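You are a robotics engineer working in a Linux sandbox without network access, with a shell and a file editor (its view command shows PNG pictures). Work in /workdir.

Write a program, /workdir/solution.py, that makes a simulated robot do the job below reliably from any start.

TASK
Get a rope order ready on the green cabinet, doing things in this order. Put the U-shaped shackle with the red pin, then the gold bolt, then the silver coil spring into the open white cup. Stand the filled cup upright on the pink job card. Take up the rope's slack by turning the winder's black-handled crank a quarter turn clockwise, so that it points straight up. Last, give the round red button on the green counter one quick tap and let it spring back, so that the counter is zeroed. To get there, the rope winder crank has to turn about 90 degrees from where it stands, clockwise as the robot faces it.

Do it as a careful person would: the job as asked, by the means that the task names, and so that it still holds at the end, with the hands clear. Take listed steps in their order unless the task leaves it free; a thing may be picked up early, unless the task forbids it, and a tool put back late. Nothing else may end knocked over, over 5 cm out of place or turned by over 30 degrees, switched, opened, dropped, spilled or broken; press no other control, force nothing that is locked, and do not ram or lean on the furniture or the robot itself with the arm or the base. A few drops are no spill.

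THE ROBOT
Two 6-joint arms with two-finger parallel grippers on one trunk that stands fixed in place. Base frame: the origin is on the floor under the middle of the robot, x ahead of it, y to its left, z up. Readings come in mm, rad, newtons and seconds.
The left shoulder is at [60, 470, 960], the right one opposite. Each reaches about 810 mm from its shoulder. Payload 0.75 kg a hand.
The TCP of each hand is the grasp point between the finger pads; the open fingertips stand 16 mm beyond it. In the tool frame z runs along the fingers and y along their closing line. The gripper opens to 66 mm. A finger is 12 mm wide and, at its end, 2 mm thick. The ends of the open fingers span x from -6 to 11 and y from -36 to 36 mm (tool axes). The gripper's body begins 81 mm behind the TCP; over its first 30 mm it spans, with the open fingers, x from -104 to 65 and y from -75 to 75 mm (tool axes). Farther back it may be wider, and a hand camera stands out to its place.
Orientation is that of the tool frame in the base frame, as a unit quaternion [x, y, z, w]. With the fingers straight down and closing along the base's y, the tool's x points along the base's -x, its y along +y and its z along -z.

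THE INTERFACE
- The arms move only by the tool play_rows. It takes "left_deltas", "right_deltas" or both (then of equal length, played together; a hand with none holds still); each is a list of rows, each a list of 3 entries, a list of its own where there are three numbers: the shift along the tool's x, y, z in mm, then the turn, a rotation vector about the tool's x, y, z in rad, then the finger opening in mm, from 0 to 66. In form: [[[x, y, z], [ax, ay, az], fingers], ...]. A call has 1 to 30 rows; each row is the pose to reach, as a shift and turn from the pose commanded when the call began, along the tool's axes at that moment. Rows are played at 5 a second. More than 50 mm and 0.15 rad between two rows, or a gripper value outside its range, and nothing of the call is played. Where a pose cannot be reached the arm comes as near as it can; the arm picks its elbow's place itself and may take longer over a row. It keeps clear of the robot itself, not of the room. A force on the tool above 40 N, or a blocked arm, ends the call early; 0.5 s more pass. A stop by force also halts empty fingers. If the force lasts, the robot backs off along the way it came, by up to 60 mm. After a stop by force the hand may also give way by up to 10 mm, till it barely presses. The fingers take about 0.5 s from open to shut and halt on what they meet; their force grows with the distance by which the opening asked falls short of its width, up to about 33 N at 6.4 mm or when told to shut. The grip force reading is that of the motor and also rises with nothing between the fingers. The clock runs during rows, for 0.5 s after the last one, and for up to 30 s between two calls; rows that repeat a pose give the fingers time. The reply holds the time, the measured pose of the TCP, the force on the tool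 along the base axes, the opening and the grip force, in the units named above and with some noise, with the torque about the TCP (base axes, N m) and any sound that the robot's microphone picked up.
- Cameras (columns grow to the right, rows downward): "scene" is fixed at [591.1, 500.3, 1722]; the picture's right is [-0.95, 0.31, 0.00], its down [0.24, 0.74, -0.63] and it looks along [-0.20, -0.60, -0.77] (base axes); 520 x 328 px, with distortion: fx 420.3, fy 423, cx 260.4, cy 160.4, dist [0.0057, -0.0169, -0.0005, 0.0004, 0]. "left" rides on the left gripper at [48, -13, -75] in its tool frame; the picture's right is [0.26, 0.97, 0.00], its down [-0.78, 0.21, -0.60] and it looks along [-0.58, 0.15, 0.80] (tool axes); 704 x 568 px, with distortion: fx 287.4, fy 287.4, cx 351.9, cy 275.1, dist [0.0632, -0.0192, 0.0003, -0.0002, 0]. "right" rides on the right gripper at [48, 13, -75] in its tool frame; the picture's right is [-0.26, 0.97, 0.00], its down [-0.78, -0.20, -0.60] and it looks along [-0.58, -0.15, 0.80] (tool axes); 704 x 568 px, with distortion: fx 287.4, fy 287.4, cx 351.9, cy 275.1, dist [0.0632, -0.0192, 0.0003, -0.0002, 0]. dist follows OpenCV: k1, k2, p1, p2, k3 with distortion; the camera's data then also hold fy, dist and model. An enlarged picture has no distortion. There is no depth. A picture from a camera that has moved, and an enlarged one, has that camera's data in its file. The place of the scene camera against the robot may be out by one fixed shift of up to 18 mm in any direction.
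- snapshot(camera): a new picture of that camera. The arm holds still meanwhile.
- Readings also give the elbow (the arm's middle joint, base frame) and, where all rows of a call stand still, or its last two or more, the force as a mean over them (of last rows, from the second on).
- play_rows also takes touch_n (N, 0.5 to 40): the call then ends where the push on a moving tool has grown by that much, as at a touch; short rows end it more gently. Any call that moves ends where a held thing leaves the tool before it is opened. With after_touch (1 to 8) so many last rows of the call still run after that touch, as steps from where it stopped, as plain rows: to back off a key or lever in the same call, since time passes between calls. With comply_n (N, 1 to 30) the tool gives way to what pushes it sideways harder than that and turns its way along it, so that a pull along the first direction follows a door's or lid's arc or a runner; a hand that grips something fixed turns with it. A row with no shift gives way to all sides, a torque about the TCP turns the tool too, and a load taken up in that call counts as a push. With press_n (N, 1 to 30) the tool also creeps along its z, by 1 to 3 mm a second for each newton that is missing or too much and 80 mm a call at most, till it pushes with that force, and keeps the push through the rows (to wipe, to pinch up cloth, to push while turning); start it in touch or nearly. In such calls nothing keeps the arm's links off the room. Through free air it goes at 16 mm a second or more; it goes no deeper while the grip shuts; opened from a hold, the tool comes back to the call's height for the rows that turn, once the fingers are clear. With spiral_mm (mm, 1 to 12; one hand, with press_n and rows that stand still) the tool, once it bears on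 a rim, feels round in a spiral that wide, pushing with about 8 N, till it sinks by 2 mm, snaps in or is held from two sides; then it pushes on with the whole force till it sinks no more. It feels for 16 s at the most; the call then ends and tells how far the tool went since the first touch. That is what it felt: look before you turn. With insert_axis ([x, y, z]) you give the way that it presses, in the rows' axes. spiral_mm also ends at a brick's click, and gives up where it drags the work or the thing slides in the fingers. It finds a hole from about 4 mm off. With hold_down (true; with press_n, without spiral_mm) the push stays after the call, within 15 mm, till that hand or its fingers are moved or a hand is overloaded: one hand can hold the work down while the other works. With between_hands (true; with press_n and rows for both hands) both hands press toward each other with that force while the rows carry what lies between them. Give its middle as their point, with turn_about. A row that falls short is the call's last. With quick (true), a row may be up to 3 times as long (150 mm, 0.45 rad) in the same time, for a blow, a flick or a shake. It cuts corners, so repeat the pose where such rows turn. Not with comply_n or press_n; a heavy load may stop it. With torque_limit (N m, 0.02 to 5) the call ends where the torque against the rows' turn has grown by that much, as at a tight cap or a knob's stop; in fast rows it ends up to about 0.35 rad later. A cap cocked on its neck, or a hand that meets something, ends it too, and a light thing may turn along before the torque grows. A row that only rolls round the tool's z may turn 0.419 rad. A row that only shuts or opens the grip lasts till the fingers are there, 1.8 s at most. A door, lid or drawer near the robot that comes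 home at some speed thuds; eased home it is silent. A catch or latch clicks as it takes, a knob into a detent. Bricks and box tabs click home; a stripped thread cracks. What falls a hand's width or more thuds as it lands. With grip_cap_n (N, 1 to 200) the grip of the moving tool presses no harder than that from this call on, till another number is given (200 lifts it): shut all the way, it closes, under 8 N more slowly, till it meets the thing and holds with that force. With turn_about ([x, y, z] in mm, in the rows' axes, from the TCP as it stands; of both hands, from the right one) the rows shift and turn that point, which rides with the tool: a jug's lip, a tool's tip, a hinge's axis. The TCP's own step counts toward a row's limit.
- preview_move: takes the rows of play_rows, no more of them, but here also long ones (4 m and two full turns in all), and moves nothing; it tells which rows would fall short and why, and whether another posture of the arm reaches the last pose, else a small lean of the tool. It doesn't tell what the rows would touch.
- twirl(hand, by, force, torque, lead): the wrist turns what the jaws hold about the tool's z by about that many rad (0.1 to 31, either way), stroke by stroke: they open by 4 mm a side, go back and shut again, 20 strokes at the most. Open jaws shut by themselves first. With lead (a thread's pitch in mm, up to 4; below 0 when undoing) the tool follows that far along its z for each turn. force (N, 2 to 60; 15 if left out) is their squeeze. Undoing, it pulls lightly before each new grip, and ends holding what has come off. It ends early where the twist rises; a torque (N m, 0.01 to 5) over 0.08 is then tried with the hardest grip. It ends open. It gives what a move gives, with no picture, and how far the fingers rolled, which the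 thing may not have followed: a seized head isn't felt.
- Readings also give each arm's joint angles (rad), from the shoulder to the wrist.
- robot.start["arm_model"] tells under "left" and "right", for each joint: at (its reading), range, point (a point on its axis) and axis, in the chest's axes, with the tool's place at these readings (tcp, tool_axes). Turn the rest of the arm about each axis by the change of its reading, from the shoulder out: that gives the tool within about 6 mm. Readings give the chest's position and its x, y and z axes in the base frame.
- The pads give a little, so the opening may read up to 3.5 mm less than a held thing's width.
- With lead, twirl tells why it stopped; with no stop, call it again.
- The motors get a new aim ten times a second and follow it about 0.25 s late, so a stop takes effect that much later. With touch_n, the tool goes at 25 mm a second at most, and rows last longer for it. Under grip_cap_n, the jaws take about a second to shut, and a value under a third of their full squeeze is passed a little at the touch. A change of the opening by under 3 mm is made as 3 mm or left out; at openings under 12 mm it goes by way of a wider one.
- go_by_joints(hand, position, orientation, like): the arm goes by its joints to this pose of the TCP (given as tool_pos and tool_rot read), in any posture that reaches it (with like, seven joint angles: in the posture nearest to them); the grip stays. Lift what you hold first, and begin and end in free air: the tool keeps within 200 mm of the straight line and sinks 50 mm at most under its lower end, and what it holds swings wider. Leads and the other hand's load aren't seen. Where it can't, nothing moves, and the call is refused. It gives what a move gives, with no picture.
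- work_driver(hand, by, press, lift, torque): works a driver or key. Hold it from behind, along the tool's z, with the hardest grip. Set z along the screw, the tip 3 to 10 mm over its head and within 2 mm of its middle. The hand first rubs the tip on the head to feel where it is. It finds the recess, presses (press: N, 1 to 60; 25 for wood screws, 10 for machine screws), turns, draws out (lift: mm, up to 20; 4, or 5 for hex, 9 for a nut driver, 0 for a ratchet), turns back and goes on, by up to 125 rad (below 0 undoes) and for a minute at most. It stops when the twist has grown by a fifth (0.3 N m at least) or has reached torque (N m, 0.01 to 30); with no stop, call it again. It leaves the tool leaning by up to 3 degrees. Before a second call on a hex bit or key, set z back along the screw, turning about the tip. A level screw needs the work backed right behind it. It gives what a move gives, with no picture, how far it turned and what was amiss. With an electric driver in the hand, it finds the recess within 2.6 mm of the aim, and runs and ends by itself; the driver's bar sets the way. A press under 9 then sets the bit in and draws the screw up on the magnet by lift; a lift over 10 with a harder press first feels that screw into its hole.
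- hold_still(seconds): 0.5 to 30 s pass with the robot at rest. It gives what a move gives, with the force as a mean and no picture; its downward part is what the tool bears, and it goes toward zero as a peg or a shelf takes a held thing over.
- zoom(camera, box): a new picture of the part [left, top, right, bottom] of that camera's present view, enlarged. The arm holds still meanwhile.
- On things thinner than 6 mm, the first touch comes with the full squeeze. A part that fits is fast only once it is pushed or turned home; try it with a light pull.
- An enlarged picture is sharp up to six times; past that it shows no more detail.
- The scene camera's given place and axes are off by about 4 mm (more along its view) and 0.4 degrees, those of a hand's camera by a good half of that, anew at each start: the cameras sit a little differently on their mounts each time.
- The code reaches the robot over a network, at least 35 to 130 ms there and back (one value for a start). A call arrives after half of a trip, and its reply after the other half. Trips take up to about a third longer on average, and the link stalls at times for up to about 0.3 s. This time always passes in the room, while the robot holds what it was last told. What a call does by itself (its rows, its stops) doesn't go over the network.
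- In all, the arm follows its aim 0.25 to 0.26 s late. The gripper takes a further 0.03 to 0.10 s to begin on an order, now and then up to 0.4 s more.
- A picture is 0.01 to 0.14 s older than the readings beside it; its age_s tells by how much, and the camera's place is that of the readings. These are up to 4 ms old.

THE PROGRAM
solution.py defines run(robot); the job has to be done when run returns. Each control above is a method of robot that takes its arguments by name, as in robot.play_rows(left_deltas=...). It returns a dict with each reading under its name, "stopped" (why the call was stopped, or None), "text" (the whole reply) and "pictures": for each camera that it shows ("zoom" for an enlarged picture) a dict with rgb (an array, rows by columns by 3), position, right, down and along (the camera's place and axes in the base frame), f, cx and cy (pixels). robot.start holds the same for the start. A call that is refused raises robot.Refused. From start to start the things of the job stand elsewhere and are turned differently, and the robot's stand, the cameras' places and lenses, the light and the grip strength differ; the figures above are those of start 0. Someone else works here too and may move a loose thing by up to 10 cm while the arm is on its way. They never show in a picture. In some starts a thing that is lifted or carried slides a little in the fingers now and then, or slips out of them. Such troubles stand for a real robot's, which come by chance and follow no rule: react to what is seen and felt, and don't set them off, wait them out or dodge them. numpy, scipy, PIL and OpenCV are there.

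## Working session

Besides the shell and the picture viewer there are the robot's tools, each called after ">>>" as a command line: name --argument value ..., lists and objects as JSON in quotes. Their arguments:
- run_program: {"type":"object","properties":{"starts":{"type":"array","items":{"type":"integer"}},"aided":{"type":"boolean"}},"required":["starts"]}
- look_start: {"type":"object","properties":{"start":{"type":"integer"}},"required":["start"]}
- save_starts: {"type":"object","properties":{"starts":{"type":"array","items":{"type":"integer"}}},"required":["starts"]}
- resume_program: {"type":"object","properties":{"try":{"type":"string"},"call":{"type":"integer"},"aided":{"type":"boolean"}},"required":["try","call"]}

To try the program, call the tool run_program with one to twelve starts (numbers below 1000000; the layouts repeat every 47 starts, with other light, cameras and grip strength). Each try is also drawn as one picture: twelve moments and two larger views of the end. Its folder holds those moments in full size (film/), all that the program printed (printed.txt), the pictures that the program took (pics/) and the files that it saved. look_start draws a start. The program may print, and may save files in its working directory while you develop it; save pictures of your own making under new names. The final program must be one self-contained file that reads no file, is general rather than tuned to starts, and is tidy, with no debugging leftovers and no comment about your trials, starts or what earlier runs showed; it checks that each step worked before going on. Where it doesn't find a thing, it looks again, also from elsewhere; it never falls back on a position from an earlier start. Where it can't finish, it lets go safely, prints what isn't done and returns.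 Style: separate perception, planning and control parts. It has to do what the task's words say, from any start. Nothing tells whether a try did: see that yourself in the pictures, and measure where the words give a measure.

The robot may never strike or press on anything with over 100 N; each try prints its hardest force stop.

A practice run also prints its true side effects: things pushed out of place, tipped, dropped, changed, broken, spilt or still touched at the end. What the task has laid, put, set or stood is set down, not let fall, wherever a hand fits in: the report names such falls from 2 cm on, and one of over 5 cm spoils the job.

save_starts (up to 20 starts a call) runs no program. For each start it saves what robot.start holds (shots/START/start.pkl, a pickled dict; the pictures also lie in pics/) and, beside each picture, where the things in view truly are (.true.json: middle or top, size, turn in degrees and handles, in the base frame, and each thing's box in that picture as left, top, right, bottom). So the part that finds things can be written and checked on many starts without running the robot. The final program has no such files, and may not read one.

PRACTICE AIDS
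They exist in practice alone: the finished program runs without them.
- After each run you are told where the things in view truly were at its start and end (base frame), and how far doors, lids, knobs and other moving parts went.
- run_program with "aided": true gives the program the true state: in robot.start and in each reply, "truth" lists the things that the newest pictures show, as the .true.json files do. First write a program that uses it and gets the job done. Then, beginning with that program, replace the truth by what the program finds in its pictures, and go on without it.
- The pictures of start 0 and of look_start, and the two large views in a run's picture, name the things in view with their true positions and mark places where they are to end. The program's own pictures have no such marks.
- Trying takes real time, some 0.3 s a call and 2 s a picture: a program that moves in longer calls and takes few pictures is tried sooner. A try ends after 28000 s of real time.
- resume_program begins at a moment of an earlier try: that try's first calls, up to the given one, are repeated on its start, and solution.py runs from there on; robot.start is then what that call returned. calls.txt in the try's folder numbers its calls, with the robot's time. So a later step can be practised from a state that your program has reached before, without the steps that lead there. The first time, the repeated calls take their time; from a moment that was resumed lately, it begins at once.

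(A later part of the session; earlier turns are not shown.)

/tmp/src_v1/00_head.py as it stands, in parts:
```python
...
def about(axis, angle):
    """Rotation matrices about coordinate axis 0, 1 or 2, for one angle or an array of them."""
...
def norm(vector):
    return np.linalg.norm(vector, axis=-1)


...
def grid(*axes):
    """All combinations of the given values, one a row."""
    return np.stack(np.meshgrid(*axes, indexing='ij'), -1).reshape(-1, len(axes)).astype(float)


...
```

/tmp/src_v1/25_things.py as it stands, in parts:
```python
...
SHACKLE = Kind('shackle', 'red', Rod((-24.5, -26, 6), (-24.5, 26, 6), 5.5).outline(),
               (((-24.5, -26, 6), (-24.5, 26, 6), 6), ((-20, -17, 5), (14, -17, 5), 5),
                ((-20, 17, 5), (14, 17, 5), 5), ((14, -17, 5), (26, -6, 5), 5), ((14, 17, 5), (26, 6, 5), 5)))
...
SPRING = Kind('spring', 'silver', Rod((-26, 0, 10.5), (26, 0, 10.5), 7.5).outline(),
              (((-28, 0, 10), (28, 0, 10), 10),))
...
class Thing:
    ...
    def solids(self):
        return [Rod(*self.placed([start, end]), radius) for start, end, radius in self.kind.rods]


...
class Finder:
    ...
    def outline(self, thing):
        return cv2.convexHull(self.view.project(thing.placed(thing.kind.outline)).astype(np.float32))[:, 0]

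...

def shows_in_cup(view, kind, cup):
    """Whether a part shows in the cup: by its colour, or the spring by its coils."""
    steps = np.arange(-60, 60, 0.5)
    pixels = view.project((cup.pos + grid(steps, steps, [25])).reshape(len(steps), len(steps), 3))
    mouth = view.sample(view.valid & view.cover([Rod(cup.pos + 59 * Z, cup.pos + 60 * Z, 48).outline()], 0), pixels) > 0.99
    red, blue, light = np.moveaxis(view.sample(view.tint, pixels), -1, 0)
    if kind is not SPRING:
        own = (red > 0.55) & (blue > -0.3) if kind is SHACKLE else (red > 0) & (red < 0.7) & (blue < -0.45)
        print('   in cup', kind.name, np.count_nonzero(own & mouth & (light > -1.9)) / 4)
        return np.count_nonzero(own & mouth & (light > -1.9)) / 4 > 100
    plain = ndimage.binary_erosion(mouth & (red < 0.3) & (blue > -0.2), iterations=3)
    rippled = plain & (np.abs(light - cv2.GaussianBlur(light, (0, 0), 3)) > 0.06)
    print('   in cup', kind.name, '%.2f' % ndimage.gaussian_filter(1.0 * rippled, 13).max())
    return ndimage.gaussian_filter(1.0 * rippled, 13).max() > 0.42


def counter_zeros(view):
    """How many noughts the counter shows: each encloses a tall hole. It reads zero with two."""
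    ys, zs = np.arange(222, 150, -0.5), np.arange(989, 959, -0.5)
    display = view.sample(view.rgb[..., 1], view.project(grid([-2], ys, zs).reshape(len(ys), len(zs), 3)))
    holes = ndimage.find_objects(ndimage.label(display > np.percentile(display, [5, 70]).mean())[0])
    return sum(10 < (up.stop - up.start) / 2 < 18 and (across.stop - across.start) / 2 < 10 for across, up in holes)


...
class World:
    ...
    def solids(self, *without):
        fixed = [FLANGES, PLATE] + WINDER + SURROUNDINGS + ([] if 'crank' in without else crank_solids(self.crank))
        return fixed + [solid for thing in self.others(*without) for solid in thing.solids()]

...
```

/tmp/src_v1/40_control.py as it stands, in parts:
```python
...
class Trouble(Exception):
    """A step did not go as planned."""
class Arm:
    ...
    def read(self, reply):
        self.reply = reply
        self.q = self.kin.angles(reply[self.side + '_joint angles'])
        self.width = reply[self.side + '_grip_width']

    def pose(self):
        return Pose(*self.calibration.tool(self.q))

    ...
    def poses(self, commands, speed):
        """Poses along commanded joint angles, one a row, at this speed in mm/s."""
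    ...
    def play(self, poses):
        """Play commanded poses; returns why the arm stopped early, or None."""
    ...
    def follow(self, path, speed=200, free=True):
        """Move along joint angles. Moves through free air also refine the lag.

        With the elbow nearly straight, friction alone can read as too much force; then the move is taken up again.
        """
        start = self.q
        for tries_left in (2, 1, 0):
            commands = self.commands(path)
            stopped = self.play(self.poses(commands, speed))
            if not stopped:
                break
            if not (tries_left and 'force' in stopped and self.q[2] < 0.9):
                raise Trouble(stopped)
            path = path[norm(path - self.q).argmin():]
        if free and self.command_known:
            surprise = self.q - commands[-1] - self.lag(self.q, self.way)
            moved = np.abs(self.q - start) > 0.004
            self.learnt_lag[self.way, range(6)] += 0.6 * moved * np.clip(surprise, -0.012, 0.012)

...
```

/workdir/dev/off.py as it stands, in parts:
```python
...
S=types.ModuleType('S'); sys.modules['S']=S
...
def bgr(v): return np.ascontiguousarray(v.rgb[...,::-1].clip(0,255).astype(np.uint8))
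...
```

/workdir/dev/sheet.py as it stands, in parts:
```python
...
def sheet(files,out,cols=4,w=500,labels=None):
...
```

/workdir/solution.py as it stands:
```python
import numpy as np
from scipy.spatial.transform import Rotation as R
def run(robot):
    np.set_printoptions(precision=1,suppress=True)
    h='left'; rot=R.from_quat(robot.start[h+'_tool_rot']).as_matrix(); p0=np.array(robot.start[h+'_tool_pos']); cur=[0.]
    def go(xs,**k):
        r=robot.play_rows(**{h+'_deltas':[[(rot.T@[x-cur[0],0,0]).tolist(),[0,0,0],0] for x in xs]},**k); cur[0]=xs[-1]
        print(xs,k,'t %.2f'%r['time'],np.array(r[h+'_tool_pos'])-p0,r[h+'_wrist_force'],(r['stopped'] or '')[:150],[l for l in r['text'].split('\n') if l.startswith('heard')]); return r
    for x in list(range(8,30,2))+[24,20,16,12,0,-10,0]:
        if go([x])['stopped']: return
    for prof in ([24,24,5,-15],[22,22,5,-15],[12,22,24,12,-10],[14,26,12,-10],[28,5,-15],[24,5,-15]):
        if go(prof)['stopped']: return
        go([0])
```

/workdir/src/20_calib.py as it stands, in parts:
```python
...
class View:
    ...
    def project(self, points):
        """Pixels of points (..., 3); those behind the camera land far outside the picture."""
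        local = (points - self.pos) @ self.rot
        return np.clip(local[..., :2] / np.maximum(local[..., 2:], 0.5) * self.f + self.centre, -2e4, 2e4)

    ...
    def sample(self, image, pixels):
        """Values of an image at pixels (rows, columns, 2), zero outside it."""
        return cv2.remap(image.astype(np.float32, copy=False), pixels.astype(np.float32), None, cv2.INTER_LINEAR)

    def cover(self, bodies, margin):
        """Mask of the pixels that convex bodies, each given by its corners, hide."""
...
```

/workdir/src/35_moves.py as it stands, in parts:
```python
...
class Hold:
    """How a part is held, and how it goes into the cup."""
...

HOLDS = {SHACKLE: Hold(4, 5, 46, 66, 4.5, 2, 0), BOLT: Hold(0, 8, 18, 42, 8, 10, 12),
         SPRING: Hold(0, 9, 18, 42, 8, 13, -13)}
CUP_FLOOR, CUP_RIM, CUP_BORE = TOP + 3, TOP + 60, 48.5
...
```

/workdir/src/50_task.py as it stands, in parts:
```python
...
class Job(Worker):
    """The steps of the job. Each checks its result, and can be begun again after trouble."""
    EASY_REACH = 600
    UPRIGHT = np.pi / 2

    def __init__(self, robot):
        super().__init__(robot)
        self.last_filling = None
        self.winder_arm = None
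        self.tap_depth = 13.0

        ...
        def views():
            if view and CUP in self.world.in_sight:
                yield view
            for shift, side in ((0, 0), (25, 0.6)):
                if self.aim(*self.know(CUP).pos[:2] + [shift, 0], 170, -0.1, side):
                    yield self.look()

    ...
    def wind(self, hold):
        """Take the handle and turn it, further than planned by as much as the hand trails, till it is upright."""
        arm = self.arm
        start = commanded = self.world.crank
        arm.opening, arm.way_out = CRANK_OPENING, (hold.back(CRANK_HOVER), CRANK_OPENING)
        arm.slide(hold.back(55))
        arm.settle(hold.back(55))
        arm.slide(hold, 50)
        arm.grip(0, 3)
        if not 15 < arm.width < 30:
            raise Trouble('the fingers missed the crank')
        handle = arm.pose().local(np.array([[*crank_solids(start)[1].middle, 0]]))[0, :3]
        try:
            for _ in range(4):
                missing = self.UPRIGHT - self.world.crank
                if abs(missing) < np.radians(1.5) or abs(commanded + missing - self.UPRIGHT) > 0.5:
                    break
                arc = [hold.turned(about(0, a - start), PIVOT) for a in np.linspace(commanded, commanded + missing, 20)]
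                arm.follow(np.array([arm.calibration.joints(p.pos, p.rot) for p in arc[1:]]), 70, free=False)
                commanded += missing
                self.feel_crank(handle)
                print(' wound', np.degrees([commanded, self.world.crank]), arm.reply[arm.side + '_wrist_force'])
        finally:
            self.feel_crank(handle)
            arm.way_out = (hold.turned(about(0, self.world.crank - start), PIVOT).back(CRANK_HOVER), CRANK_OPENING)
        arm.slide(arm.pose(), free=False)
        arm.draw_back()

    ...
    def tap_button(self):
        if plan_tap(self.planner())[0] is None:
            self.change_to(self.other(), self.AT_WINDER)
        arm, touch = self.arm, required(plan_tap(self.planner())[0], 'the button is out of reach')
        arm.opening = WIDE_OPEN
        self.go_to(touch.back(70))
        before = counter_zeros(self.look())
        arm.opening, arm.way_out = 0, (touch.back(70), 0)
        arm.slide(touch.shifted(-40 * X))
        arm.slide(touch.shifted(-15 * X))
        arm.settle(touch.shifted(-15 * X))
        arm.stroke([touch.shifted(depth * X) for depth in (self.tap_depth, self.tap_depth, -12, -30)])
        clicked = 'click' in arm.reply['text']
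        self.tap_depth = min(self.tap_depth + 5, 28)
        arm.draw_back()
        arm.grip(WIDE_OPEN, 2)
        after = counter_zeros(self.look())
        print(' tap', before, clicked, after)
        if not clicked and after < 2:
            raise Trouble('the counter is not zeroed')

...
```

>>> resume_program --try "019_start8" --call 126

```text
start 8: the program ran to its end; ended at 163 s after 10 calls; force stops 1, the hardest at 40 N; side effects: counter zero is still touched; shackle was let fall 2 cm into its place; picture: runs/020_start8/film.png
truly, at the start (base frame, mm): shackle middle [296.0, -237.0, 885.0], turned -106.0 degrees; stain cup middle [496.0, -74.0, 910.0], turned -85.0 degrees; hex bolt middle [325.0, -154.0, 891.0], turned 66.0 degrees; coil spring middle [372.0, -23.0, 889.0], turned -4.0 degrees; index card middle [442.0, -268.0, 881.0], turned 98.0 degrees; rope winder crank middle [484.0, 112.0, 1050.0], turned to 90.0 degrees (shut 0.0, open 360.0); counter reset button middle [411.0, 295.0, 935.0], slid to -0.0 (shut 0.0, open 6.0); rope reel middle [530.0, 300.0, 1180.0], turned to 55.8 degrees (shut 0.0, open 360.0); new oil filter middle [550.0, -256.0, 917.0], turned -90.0 degrees; stock drivers drawer middle [362.0, 50.0, 778.0], slid to 0.0 (shut 0.0, open 288.0); stock spares drawer middle [362.0, -193.0, 778.0], slid to 0.0 (shut 0.0, open 288.0); stock pliers drawer middle [362.0, 293.0, 778.0], slid to 0.0 (shut 0.0, open 288.0)
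truly, at the end (base frame, mm): shackle middle [446.0, -273.0, 892.0], turned -156.0 degrees; stain cup middle [440.0, -274.0, 912.0], turned -104.0 degrees; hex bolt middle [431.0, -254.0, 906.0], turned 31.0 degrees; coil spring middle [453.0, -288.0, 907.0], turned 22.0 degrees; index card middle [444.0, -268.0, 881.0], turned 98.0 degrees; rope winder crank middle [484.0, 110.0, 1052.0], turned to 178.9 degrees (shut 0.0, open 360.0); counter reset button middle [418.0, 295.0, 935.0], slid to 6.0 (shut 0.0, open 6.0); stock pliers drawer middle [362.0, 293.0, 778.0], slid to 0.0 (shut 0.0, open 288.0); rope reel middle [530.0, 300.0, 1180.0], turned to 110.9 degrees (shut 0.0, open 360.0); stock drivers drawer middle [362.0, 50.0, 778.0], slid to 0.0 (shut 0.0, open 288.0); stock pulleys drawer middle [362.0, 293.0, 641.0], slid to 0.0 (shut 0.0, open 288.0); hex nut middle [356.0, -512.0, 886.0], turned -81.0 degrees; hex nut middle [320.0, -550.0, 886.0], turned -108.0 degrees; stock spares drawer middle [362.0, -193.0, 778.0], slid to 0.0 (shut 0.0, open 288.0); stock sprockets drawer middle [362.0, 50.0, 641.0], slid to 0.0 (shut 0.0, open 288.0); new oil filter middle [550.0, -256.0, 917.0], turned -90.0 degrees
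truly, parts that move: rope winder crank turns from 0 (shut) to 360 (open) degrees: 90 at the start, 88.4 to 178.9 on the way, 178.9 at the end; counter reset button slides from 0 (shut) to 6 (open) mm: -0 at the start, -0 to 6 on the way, 6 at the end; rope reel turns from 0 (shut) to 360 (open) degrees: 55.8 at the start, 54.8 to 110.9 on the way, 110.9 at the end; stock drivers drawer slides from 0 (shut) to 288 (open) mm: 0 at the start, 0 to 0 on the way, 0 at the end; stock spares drawer slides from 0 (shut) to 288 (open) mm: 0 at the start, 0 to 0 on the way, 0 at the end; stock pliers drawer slides from 0 (shut) to 288 (open) mm: 0 at the start, 0 to 0 on the way, 0 at the end; stock brushes drawer slides from 0 (shut) to 288 (open) mm: 0 at the start, 0 to 0 on the way, 0 at the end; stock bits drawer slides from 0 (shut) to 288 (open) mm: 0 at the start, 0 to 0 on the way, 0 at the end
[8] {} t 155.60 [ 8.4  0.  -0.7] [-8.3, 9.2, 2.8]  []
[10] {} t 156.40 [10.7 -0.5 -0.8] [-9.4, 8.7, 2.3]  []
[12] {} t 157.20 [13.  -0.2 -0.4] [-8.5, 9.2, 2.8]  []
[14] {} t 157.90 [14.5 -0.3 -0.6] [-10.2, 8.7, 3.0]  []
[16] {} t 158.70 [16.4 -0.3 -0.7] [-10.5, 8.8, 2.9]  []
[18] {} t 159.50 [17.9 -0.3 -0.5] [-11.7, 9.0, 3.3]  ['heard: click']
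[20] {} t 160.30 [19.4 -0.3 -0.7] [-13.0, 10.6, 1.3]  []
[22] {} t 161.10 [19.9 -0.3 -0.8] [-20.6, 13.0, 5.2]  []
[24] {} t 161.80 [19.9 -0.5 -0.7] [-27.6, 14.8, 6.4]  []
[26] {} t 162.90 [19.1 -0.3 -1.7] [-5.4, -0.4, 0.7] stopped in row 1 (left hand): the force on the tool passed its limit at 40 N (the readings are from after the stop); the commanded pose is now the mea []
```

```bash
cd /workdir; python3 - <<'E'
def sub(f,a,b):
    s=open(f).read(); assert s.count(a)==1,(f,a,s.count(a)); open(f,'w').write(s.replace(a,b))
M='src/35_moves.py'; T='src/50_task.py'; C='src/40_control.py'; P='src/25_things.py'
sub(T,"self.tap_depth = 13.0","self.tap_depth = 8.5")
sub(T,"min(self.tap_depth + 5, 28)","self.tap_depth + 3.5")
sub(T,"EASY_REACH = 600","EASY_REACH = 575")
sub(T,"middle, 0]]))[0, :3]\n","middle, 0]]))[0, :3] * [1, 0, 1]\n")
sub(T,"abs(missing) < np.radians(1.5)","abs(missing) < np.radians(2)")
sub(M,"BOLT: Hold(0, 8, 18, 42, 8, 10, 12)","BOLT: Hold(0, 8, 18, 42, 8, 10, 19)")
sub(M,"Hold(0, 9, 18, 42, 8, 13, -13)","Hold(0, 9, 18, 42, 8, 13, -16)")
sub(C,'''        start = self.q
        for tries_left in (2, 1, 0):
            commands = self.commands(path)
            stopped = self.play(self.poses(commands, speed))
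            if not stopped:
                break
            if not (tries_left and 'force' in stopped and self.q[2] < 0.9):
                raise Trouble(stopped)
''','''        start, stalls = self.q, 0
        while True:
            before, commands = self.pose().pos, self.commands(path)
            stopped = self.play(self.poses(commands, speed))
            if not stopped:
                break
            stalls += 0.25 if norm(self.pose().pos - before) > 10 else 1
            if stalls > 2 or 'force' not in stopped or self.q[2] > 0.9:
                raise Trouble(stopped)
''')
s=open(P).read(); i=s.index('def shows_in_cup'); j=s.index('def counter_zeros')
s=s[:i]+'''def find_in_cup(view, kind, cup):
    """A part as it lies in the cup, found by its colour or, the spring, by its coils; None if it does not show."""
    steps, under = np.arange(-60, 60, 0.5), 3 if kind is SHACKLE else 13
    places = (cup.pos + grid(steps, steps, [under + kind.outline[:, 2].mean()])).reshape(len(steps), len(steps), 3)
    pixels, opening = view.project(places), Rod(cup.pos + 59 * Z, cup.pos + 60 * Z, 48)
    mouth = view.sample(view.valid & view.cover([opening.outline()], 0), pixels) > 0.99
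    red, blue, light = np.moveaxis(view.sample(view.tint, pixels), -1, 0)
    if kind is SPRING:
        plain = ndimage.binary_erosion(mouth & (red < 0.3) & (blue > -0.2), iterations=3)
        ripples = ndimage.gaussian_filter(1.0 * (plain & (np.abs(light - cv2.GaussianBlur(light, (0, 0), 3)) > 0.06)), 13)
        blobs = ndimage.label(ripples > 0.65 * ripples.max())[0]
        own = (blobs == blobs.flat[ripples.argmax()]) & (ripples.max() > 0.42)
        print('   in cup', kind.name, '%.2f' % ripples.max(), np.count_nonzero(own) / 4)
    else:
        own = (red > 0.55) & (blue > -0.3) if kind is SHACKLE else (red > 0) & (red < 0.7) & (blue < -0.45)
        own &= mouth & (light > -1.9)
        print('   in cup', kind.name, np.count_nonzero(own) / 4)
    if np.count_nonzero(own) < 400:
        return None
    middle, along = places[own].mean(0), np.linalg.eigh(np.cov(places[own].T))[1][:, -1]
    if kind is SHACKLE:
        along = np.cross(along, Z) * np.sign(np.cross(along, Z) @ (cup.pos - middle))
    yaw = np.arctan2(along[1], along[0])
    return Thing(kind, middle - about(2, yaw) @ kind.outline.mean(0), yaw)


'''+s[j:]
open(P,'w').write(s)
E
cd dev; cat > t27.py <<'E'
from off import *
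import io,contextlib
ims=[];names=[]
for run in sys.argv[1].split(','):
  for v,W,d in views(run):
    for k in (S.SHACKLE,S.BOLT,S.SPRING):
        if k.name in d['before'] and d['before'][k.name][2]==25 and 'cup' in d['in_sight'] and S.norm(d['before'][k.name][0]-d['after']['cup'][0])<45:
            cup=S.Thing(S.CUP,d['after']['cup'][0]); t=S.find_in_cup(v,k,cup); im=bgr(v)
            if t:
                for r in t.solids(): cv2.polylines(im,[cv2.convexHull(v.project(r.outline()).astype(np.int32))],True,(0,200,0),1)
            c=v.project(cup.pos+30*S.Z).astype(int); im=cv2.copyMakeBorder(im,130,130,130,130,0)[c[1]:c[1]+260,c[0]:c[0]+260]
            ims.append(im); names.append('%s %d'%(run[4:],v.call))
sheet(ims,'../view/a.png',6,220,names)
E
python3 t27.py 019_start5,019_start6,019_start7,019_start8,019_start16,019_start30 | paste - - -
```

```text
   in cup shackle 565.5	   in cup bolt 759.5	   in cup spring 0.71 881.75
   in cup shackle 567.25	   in cup bolt 728.0	   in cup spring 0.73 770.75
   in cup shackle 570.5	   in cup bolt 727.0	   in cup spring 0.79 1038.25
   in cup shackle 582.25	   in cup bolt 653.25	   in cup spring 0.76 849.5
   in cup shackle 548.0	   in cup bolt 747.5	   in cup spring 0.69 1120.75
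   in cup shackle 591.75	   in cup bolt 810.0	   in cup spring 0.56 799.0
```

View /workdir/view/a.png

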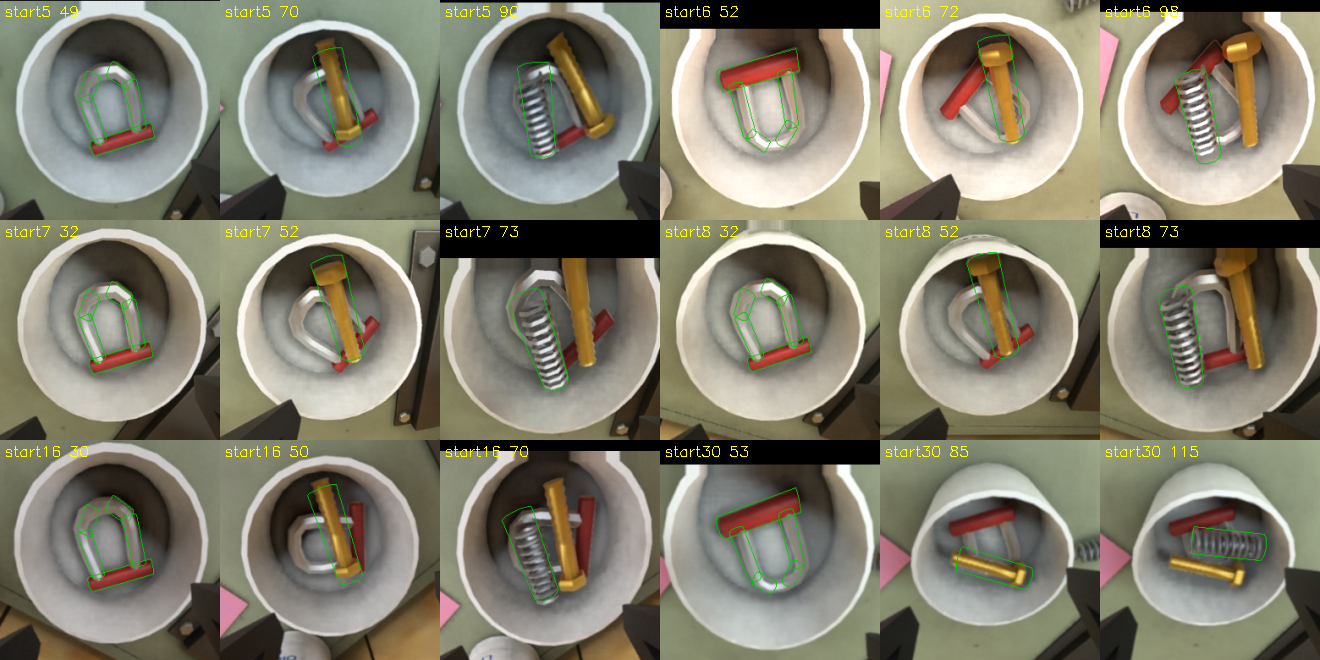

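```bash
cd /workdir; ls; wc -l src/*; cat dev/build.sh; cat dev/hook.py
```

```text
__pycache__
dev
pics
runs
shots
solution.py
src
start0
view
  124 src/00_head.py
   88 src/10_model.py
  333 src/20_calib.py
  280 src/25_things.py
  136 src/30_plan.py
  165 src/35_moves.py
  159 src/40_control.py
  430 src/50_task.py
 1715 total
#!/bin/bash
# build.sh [experiment file] : sources + hook;  build.sh final : sources only
cd /workdir
if [ "$1" = final ]; then cat src/*.py > solution.py; else cat src/*.py $1 dev/hook.py > solution.py; fi
python3 -m py_compile solution.py

# ---- development hook
import pickle as _pk, traceback as _tb
_LOG=[]
class _Proxy:
    def __init__(s,r): s._r=r; s.start=r.start; s.Refused=r.Refused; s.n=0
    def __getattr__(s,name):
        f=getattr(s._r,name)
        def g(**k):
            r=f(**k); s.n+=1
            _LOG.append((s.n,name,k,{a:({c:{x:y for x,y in p.items() if x!='rgb'} for c,p in b.items()} if a=='pictures' else b) for a,b in r.items()}))
            if r.get('stopped'): print('   [call %d stopped: %s]'%(s.n,r['stopped'][:150]))
            for line in r.get('text','').split('\n'):
                if line.startswith('heard') : print('   [call %d: %s]'%(s.n,line[:150]))
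            return r
        return g
_run=run
_VIEWS=[]; _N=[0]
def _things(w): return {k.name:(t.pos.copy(),float(t.yaw),float(t.error),float(t.seen)) for k,t in w.things.items()}
_level=Calibration.level
def _lv(self,picture,opening):
    v=_level(self,picture,opening); v.call=len(_LOG)-1; v.pic={x:y for x,y in picture.items() if x!='rgb'}; v.cal=self; return v
Calibration.level=_lv
_balance=View.balance
def _bl(self,*a):
    self.table=_balance(self,*a); return self.table
View.balance=_bl
_update=World.update
def _up(self,view,hidden):
    d=dict(call=view.call,pic=view.pic,pos=view.pos,rot=view.rot,doubt=view.doubt,table=view.table,valid=np.packbits(view.valid),hidden=hidden,before=_things(self),lying=[k.name for k in self.lying],crank=self.crank,station=-view.cal.state[6:9])
    r=_update(self,view,hidden); d['after']=_things(self); d['in_sight']=[k.name for k in self.in_sight]; _VIEWS.append(d); return r
World.update=_up
def run(robot):
    np.set_printoptions(precision=1,suppress=True,linewidth=170)
    _LOG.append((0,'start',{},{a:({c:{x:y for x,y in p.items() if x!='rgb'} for c,p in b.items()} if a=='pictures' else b) for a,b in robot.start.items()}))
    try: _run(_Proxy(robot))
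    finally: _pk.dump(_LOG,open('log.pkl','wb')); _pk.dump(_VIEWS,open('views.pkl','wb'))
```

```bash
cd /workdir; cat src/50_task*
```

```text
# ======================================================================================
# The job
# ======================================================================================
def required(value, complaint):
    if value is None:
        raise Trouble(complaint)
    return value


class Worker:
    """Moving about, looking, taking up and putting down, with one arm at work while the other rests."""
    # Looks as x, y, distance, pitch, turn to the side and height: over the top, into its corners, at the winder.
    SURVEY = [(-80, -300, 280, 0.1, 0), (90, -330, 280, 0.3, -0.3), (-80, -100, 260, 0.2, 0.3)]
    SEARCH = [(90, -200, 260, 0.3, 0.1), (-140, -380, 200, 0, -0.3), (-140, -220, 200, 0, 0),
              (-130, -20, 200, 0.2, 0.3), (0, -380, 200, 0.1, 0), (0, -200, 200, 0.1, 0),
              (170, -380, 220, 0.3, -0.2), (-110, 130, 260, 0.6, 0.3)]
    AT_WINDER = [(-30, 170, 230, 0.6, 0, 920), (-20, 40, 230, 0.6, 0.2, 950)]
    RESTS = {'left': np.array([-220, 340, 1130]), 'right': np.array([-220, -380, 1130])}

    def __init__(self, robot):
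        self.robot, self.world = robot, World()
        self.left, self.right = Arm(robot, 'left'), Arm(robot, 'right')
        self.arm = self.right
        self.held = None        # the thing in the hand as it lay, and the pose and opening that took it

    def other(self):
        return self.left if self.arm is self.right else self.right

    def planner(self, *without):
        return Planner(self.arm.calibration, self.world.solids(*without) + self.other().solids(), self.arm.load)

    def travel(self, q, speed=200):
        """Go through free air to a posture."""
        arm = self.arm
        arm.take_bearings()
        path = None if q is None else self.planner().route(arm.q, q, arm.width)
        arm.at_rest = False
        arm.follow(required(path, f'there is no clear way for the {arm.side} arm'), speed)

    def go_to(self, pose, speed=200):
        self.travel(self.arm.calibration.joints(pose.pos, pose.rot), speed)

    def rest(self):
        if not self.arm.at_rest:
            self.travel(self.planner().rest_near(self.RESTS[self.arm.side], self.arm.width))
            self.arm.at_rest = True

    def change_to(self, arm, looks=()):
        """Go on with this arm, which gets its bearings from some looks."""
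        if arm is not self.arm:
            self.rest()
            self.arm = arm
        for look in looks:
            if self.aim(*look):
                self.look()

    def aim(self, x, y, distance, pitch=0.1, side=0.0, z=TOP):
        """Point the hand's camera at a place, past what the hand carries; False if no posture does."""
        planner, target = self.planner(), np.array([x, y, z], float)
        if self.held:
            target += 0.35 * distance * heading(planner.bearing(target))
        else:
            self.arm.opening = WIDE_OPEN
        q = planner.look_at(target, distance, self.arm.q, WIDE_OPEN, pitch, side)
        if q is not None:
            self.travel(q)
        return q is not None

    def look(self):
        view = self.arm.look()
        self.arm.calibration.anchor(view)
        self.world.update(view, self.arm.load_corners())
        return view

    def find_bearings(self):
        """Find the station, and survey the top with the right hand."""
        arms, pictures, right = (self.left, self.right), self.robot.start['pictures'], self.right.calibration
        scene = View(pictures['scene'])
        first = [arm.calibration.level(pictures[arm.side], WIDE_OPEN) for arm in arms]
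        station = find_station([scene] + first)
        for arm in arms:
            arm.calibration.start_at(station)
        self.arm, self.left.at_rest = self.left, self.left.pose().pos[1] > 250
        self.change_to(self.right)
        views = first[1:] + [self.right.look() for look in self.SURVEY if self.aim(*look)]
        right.start_at(np.zeros(3))
        for view in views:
            right.place(view)
        right.start_at(find_station([scene] + views))
        for view in views[::-1]:
            right.anchor(view)
        self.left.calibration.start_at(-right.state[6:9])
        for view in views:
            right.place(view)
            self.world.update(view, [])
        self.search(FILTER)

    def search(self, kind):
        """A thing as it lies, looked for from place to place if that is not known well; None if it is not found."""
        things = self.world.things

        def known():
            return kind in things and things[kind].error < KNOWN

        def looks():
            for look in [None] + self.SURVEY[:1] + self.SEARCH + self.SURVEY[1:]:
                if look:
                    yield look
                if kind in things and (not look or kind in self.world.in_sight):
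                    yield *things[kind].pos[:2] - [25, 0], 230
                    yield *things[kind].pos[:2], 190, 0.1, 0.5

        for look in looks():
            if known():
                break
            if self.aim(*look):
                self.look()
        return things[kind] if known() else None

    def know(self, kind):
        return required(self.search(kind), f'the {kind.name} was not found')

    def approach(self, kind, plan, distance):
        """Hover over a thing, and see that it is still there. plan(thing) gives a pose and more, as is returned."""
        def planned(thing):
            return required(plan(thing), f'the {kind.name} is out of reach')

        unseen = None
        for _ in range(5):
            thing = self.know(kind)
            self.go_to(planned(thing)[0].back(distance))
            self.look()
            now = self.world.things[kind]
            hidden_again = unseen is not None and norm(now.pos - unseen) < 10 and now.error < LOST
            if kind not in self.world.in_sight and not hidden_again:
                unseen, now.error = now.pos, max(now.error, DOUBTFUL)
            elif norm(now.pos - thing.pos) < 20 and now.error < KNOWN:
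                final = planned(now)
                if not final[0].back(distance).near(self.arm.pose(), 25, 0.3):
                    self.go_to(final[0].back(distance))
                return final
        raise Trouble(f'the {kind.name} is not seen from near by')

    def take(self, kind, pose, opening, load):
        """Reach down, close on a thing and lift it. The grip's width tells whether it is held."""
        arm, thing = self.arm, self.world.things[kind]
        least, most = (0.6, 9) if kind is CUP else (0.45 * HOLDS[kind].width, HOLDS[kind].width + 9)
        thing.error = DOUBTFUL
        arm.opening, arm.way_out = opening, (pose.back(60), opening)
        arm.slide(pose.back(50))
        arm.slide(pose.back(32))
        arm.settle(pose.back(32))
        arm.reach(pose, 50)
        error = arm.pose().pos - pose.pos
        arm.grip(0, 3)
        print(' take', kind.name, error, arm.width)
        if not least < arm.width < most:
            raise Trouble(f'the fingers missed the {kind.name}')
        self.world.remove(kind)
        self.held, arm.way_out = (thing, pose, opening), None
        arm.carry(load, least)
        arm.slide(pose.shifted(CARRY) if kind is CUP else pose.back(45), 60, free=False)

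    def give_up_hold(self):
        """Note that what the hand held lies about under it from now on."""
        pose = self.arm.pose()
        self.world.add(self.held[0].kind, pose.pos + pose.rot @ self.arm.load[:, :3].mean(0))
        self.held = None
        self.arm.carry()

    def put_down(self, pose):
        """Set what the hand holds down on the top, with the tool at this pose, and draw back."""
        arm, opening = self.arm, self.held[2]
        self.go_to(pose.shifted(CARRY), 100)
        arm.way_out = (pose.shifted(CARRY), opening)
        arm.reach(pose, 30)
        self.give_up_hold()
        arm.way_out = (pose.back(60), opening)
        arm.draw_back()

    def spare_place(self, thing):
        """A free place for a thing within easy reach of the right arm."""
        return plan_spare_place(self.planner(thing.kind), self.world.things.get(CARD), thing.pos,
                                self.right.calibration.shoulder())

    def put_aside(self):
        thing, pose, _ = self.held
        planner, place = self.planner(), self.spare_place(thing)
        turn = about(2, planner.bearing(place) - planner.bearing(thing.pos))
        self.put_down(pose.turned(turn, thing.pos).shifted(place - thing.pos))

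    def let_go(self):
        """After trouble, get the hand clear, and set down what it still holds."""
        if self.held and self.arm.width < self.arm.least_width:
            self.give_up_hold()
        self.arm.draw_back()
        if self.held:
            self.put_aside()


class Job(Worker):
    """The steps of the job. Each checks its result, and can be begun again after trouble."""
    EASY_REACH = 575
    UPRIGHT = np.pi / 2

    def __init__(self, robot):
        super().__init__(robot)
        self.last_filling = None
        self.winder_arm = None
        self.tap_depth = 8.5

    def grasp(self, part):
        return plan_grasp(self.planner(part.kind), part, self.arm.pose().rot)

    def move_cup(self, goal):
        take, stand, load = self.approach(CUP, lambda cup: plan_pinch(self.planner(CUP), cup, goal), 85)
        self.take(CUP, take, PINCH_OPENING, load)
        self.put_down(stand)
        self.aim(*goal[:2], 170)
        self.look()

    def bring_cup_near(self):
        """The fingers only fit into the cup from nearly straight above, so it must not stand too far away."""
        for _ in range(2):
            self.change_to(self.right)
            cup = self.know(CUP)
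            if norm((cup.pos - self.planner().shoulder)[:2]) < self.EASY_REACH:
                return
            for kind in list(self.world.lying):
                if kind is not FILTER:
                    self.search(kind)
            if plan_pinch(self.planner(CUP), cup, self.spare_place(cup)) is None:
                self.change_to(self.left, self.AT_WINDER)
            self.move_cup(self.spare_place(cup))
        self.change_to(self.right)

    def bring_part_near(self, kind):
        """The left hand passes on a part that the right one cannot reach."""
        if self.grasp(self.know(kind)) is None:
            self.change_to(self.left, self.AT_WINDER)
            self.take(kind, *self.approach(kind, self.grasp, 60))
            self.put_aside()
            self.change_to(self.right)

    def lies_in_cup(self, kind, view=None):
        """Whether a part that left the fingers near the cup is in it; if so it is no longer sought on the top."""
        part = self.world.things.get(kind)
        if part is None or part.error < KNOWN or norm(part.pos - self.know(CUP).pos) > 90:
            return False

        def views():
            if view and CUP in self.world.in_sight:
                yield view
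            for shift, side in ((0, 0), (25, 0.6)):
                if self.aim(*self.know(CUP).pos[:2] + [shift, 0], 170, -0.1, side):
                    yield self.look()

        seen = any(shows_in_cup(each, kind, self.world.things[CUP]) for each in views())
        if seen or (norm(part.pos - self.know(CUP).pos) < 45 and not self.search(kind)):
            self.world.remove(kind)
            return True
        return False

    def put_in_cup(self, kind):
        arm, hold = self.right, HOLDS[kind]
        self.change_to(arm)
        if self.lies_in_cup(kind):
            return
        self.bring_cup_near()
        self.bring_part_near(kind)
        self.take(kind, *self.approach(kind, self.grasp, 60))
        above, inside = self.approach(CUP, lambda cup: plan_filling(self.planner(CUP), cup, hold, self.last_filling),
                                      FILL_HOVER)
        arm.slide(above)
        arm.way_out = (above, 0)
        arm.reach(inside, 50)
        print(' fill', arm.pose().pos - inside.pos, arm.width, '%.2f' % arm.q[2])
        self.release_in_cup(hold)
        self.last_filling = inside.rot if hold.aside else None
        arm.draw_back()
        arm.opening = WIDE_OPEN
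        arm.slide(above.back(FILL_HOVER))
        if not self.lies_in_cup(kind, self.look()):
            raise Trouble(f'the {kind.name} did not get into the cup')

    def release_in_cup(self, hold):
        """Open the fingers; where the cup's wall stops them, they close again and try higher up."""
        arm, width = self.arm, self.arm.width
        self.give_up_hold()
        for _ in range(4):
            arm.grip(width + hold.let_go, 2)
            if arm.width > arm.opening - 1.2:
                return
            print(' wedged', arm.width, arm.opening)
            arm.grip(width, 2)
            arm.slide(arm.pose().shifted(6 * Z), 40, free=False)

    def stand_cup_on_card(self):
        card = self.know(CARD)
        for tries_left in (3, 2, 1, 0):
            cup, goal = self.know(CUP), plan_place_on_card(self.planner(CUP), card)
            print(' card', cup.pos - card.pos, goal - card.pos)
            if norm(cup.pos - card.pos) < norm(goal - card.pos) + 14:
                return
            if not tries_left:
                raise Trouble('the cup does not stand on the card')
            self.move_cup(goal)
            card = self.card_under_cup()

    def card_under_cup(self):
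        """The card as it lies now. If it shows nowhere, the cup hides it where it was."""
        card = self.world.things[CARD]
        if CARD not in self.world.in_sight:
            card.error = max(card.error, DOUBTFUL)
        return required(self.search(CARD) or (card if card.error < LOST else None), 'the card was not found')

    def choose_winder_arm(self):
        """Choose the arm that reaches crank and button best."""
        def cost(arm):
            planner = Planner(arm.calibration, self.world.solids('crank'))
            return plan_crank(planner, self.world.crank, self.UPRIGHT)[1] + min(plan_tap(planner)[1], 5)

        self.change_to(min((self.left, self.right), key=cost), self.AT_WINDER)
        self.winder_arm = self.arm

    def see_crank(self):
        angle = crank_angle(self.look(), self.world.crank)
        if angle is not None:
            self.world.crank = angle

    def turn_crank(self):
        def plan():
            hold, _ = plan_crank(self.planner('crank'), self.world.crank, self.UPRIGHT)
            return required(hold, 'the crank is out of reach')

        if not self.winder_arm:
            self.choose_winder_arm()
        self.arm.opening = WIDE_OPEN
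        self.go_to(plan().back(CRANK_HOVER))
        self.see_crank()
        if abs(self.world.crank - self.UPRIGHT) > np.radians(5):
            hold = plan()
            if not hold.back(CRANK_HOVER).near(self.arm.pose(), 25, 0.3):
                self.go_to(hold.back(CRANK_HOVER))
            self.wind(hold)
            self.arm.grip(WIDE_OPEN)
            self.see_crank()
        if abs(self.world.crank - self.UPRIGHT) > np.radians(5):
            raise Trouble('the crank does not point up')

    def wind(self, hold):
        """Take the handle and turn it, further than planned by as much as the hand trails, till it is upright."""
        arm = self.arm
        start = commanded = self.world.crank
        arm.opening, arm.way_out = CRANK_OPENING, (hold.back(CRANK_HOVER), CRANK_OPENING)
        arm.slide(hold.back(55))
        arm.settle(hold.back(55))
        arm.slide(hold, 50)
        arm.grip(0, 3)
        if not 15 < arm.width < 30:
            raise Trouble('the fingers missed the crank')
        handle = arm.pose().local(np.array([[*crank_solids(start)[1].middle, 0]]))[0, :3] * [1, 0, 1]
        try:
            for _ in range(4):
                missing = self.UPRIGHT - self.world.crank
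                if abs(missing) < np.radians(2) or abs(commanded + missing - self.UPRIGHT) > 0.5:
                    break
                arc = [hold.turned(about(0, a - start), PIVOT) for a in np.linspace(commanded, commanded + missing, 20)]
                arm.follow(np.array([arm.calibration.joints(p.pos, p.rot) for p in arc[1:]]), 70, free=False)
                commanded += missing
                self.feel_crank(handle)
                print(' wound', np.degrees([commanded, self.world.crank]), arm.reply[arm.side + '_wrist_force'])
        finally:
            self.feel_crank(handle)
            arm.way_out = (hold.turned(about(0, self.world.crank - start), PIVOT).back(CRANK_HOVER), CRANK_OPENING)
        arm.slide(arm.pose(), free=False)
        arm.draw_back()

    def feel_crank(self, handle):
        """Take the crank's angle from where the hand holds its handle."""
        pose = self.arm.pose()
        _, y, z = pose.pos + pose.rot @ handle - PIVOT
        self.world.crank = np.arctan2(z, y)

    def tap_button(self):
        if plan_tap(self.planner())[0] is None:
            self.change_to(self.other(), self.AT_WINDER)
        arm, touch = self.arm, required(plan_tap(self.planner())[0], 'the button is out of reach')
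        arm.opening = WIDE_OPEN
        self.go_to(touch.back(70))
        before = counter_zeros(self.look())
        arm.opening, arm.way_out = 0, (touch.back(70), 0)
        arm.slide(touch.shifted(-40 * X))
        arm.slide(touch.shifted(-15 * X))
        arm.settle(touch.shifted(-15 * X))
        arm.stroke([touch.shifted(depth * X) for depth in (self.tap_depth, self.tap_depth, -12, -30)])
        clicked = 'click' in arm.reply['text']
        self.tap_depth = self.tap_depth + 3.5
        arm.draw_back()
        arm.grip(WIDE_OPEN, 2)
        after = counter_zeros(self.look())
        print(' tap', before, clicked, after)
        if not clicked and after < 2:
            raise Trouble('the counter is not zeroed')

    def attempt(self, step, tries):
        """Do a step, clearing the hands and beginning again after trouble. Returns the last trouble, or None."""
        last = None
        for _ in range(tries):
            try:
                self.let_go()
                return step()
            except (Trouble, self.robot.Refused) as trouble:
                print('Trouble:', trouble)
                last = trouble
        return last


def run(robot):
    job = Job(robot)
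    steps = [('find the station', job.find_bearings)]
    steps += [(f'put the {kind.name} into the cup', lambda kind=kind: job.put_in_cup(kind)) for kind in HOLDS]
    steps += [('stand the cup on the card', job.stand_cup_on_card), ('turn the crank up', job.turn_crank),
              ('tap the button', job.tap_button)]
    for number, (_, step) in enumerate(steps):
        if job.attempt(step, 6):
            print('Not done:', '; '.join(name for name, _ in steps[number:]))
            break
    if job.attempt(job.rest, 3):
        print('Not done: draw the hand back')
```

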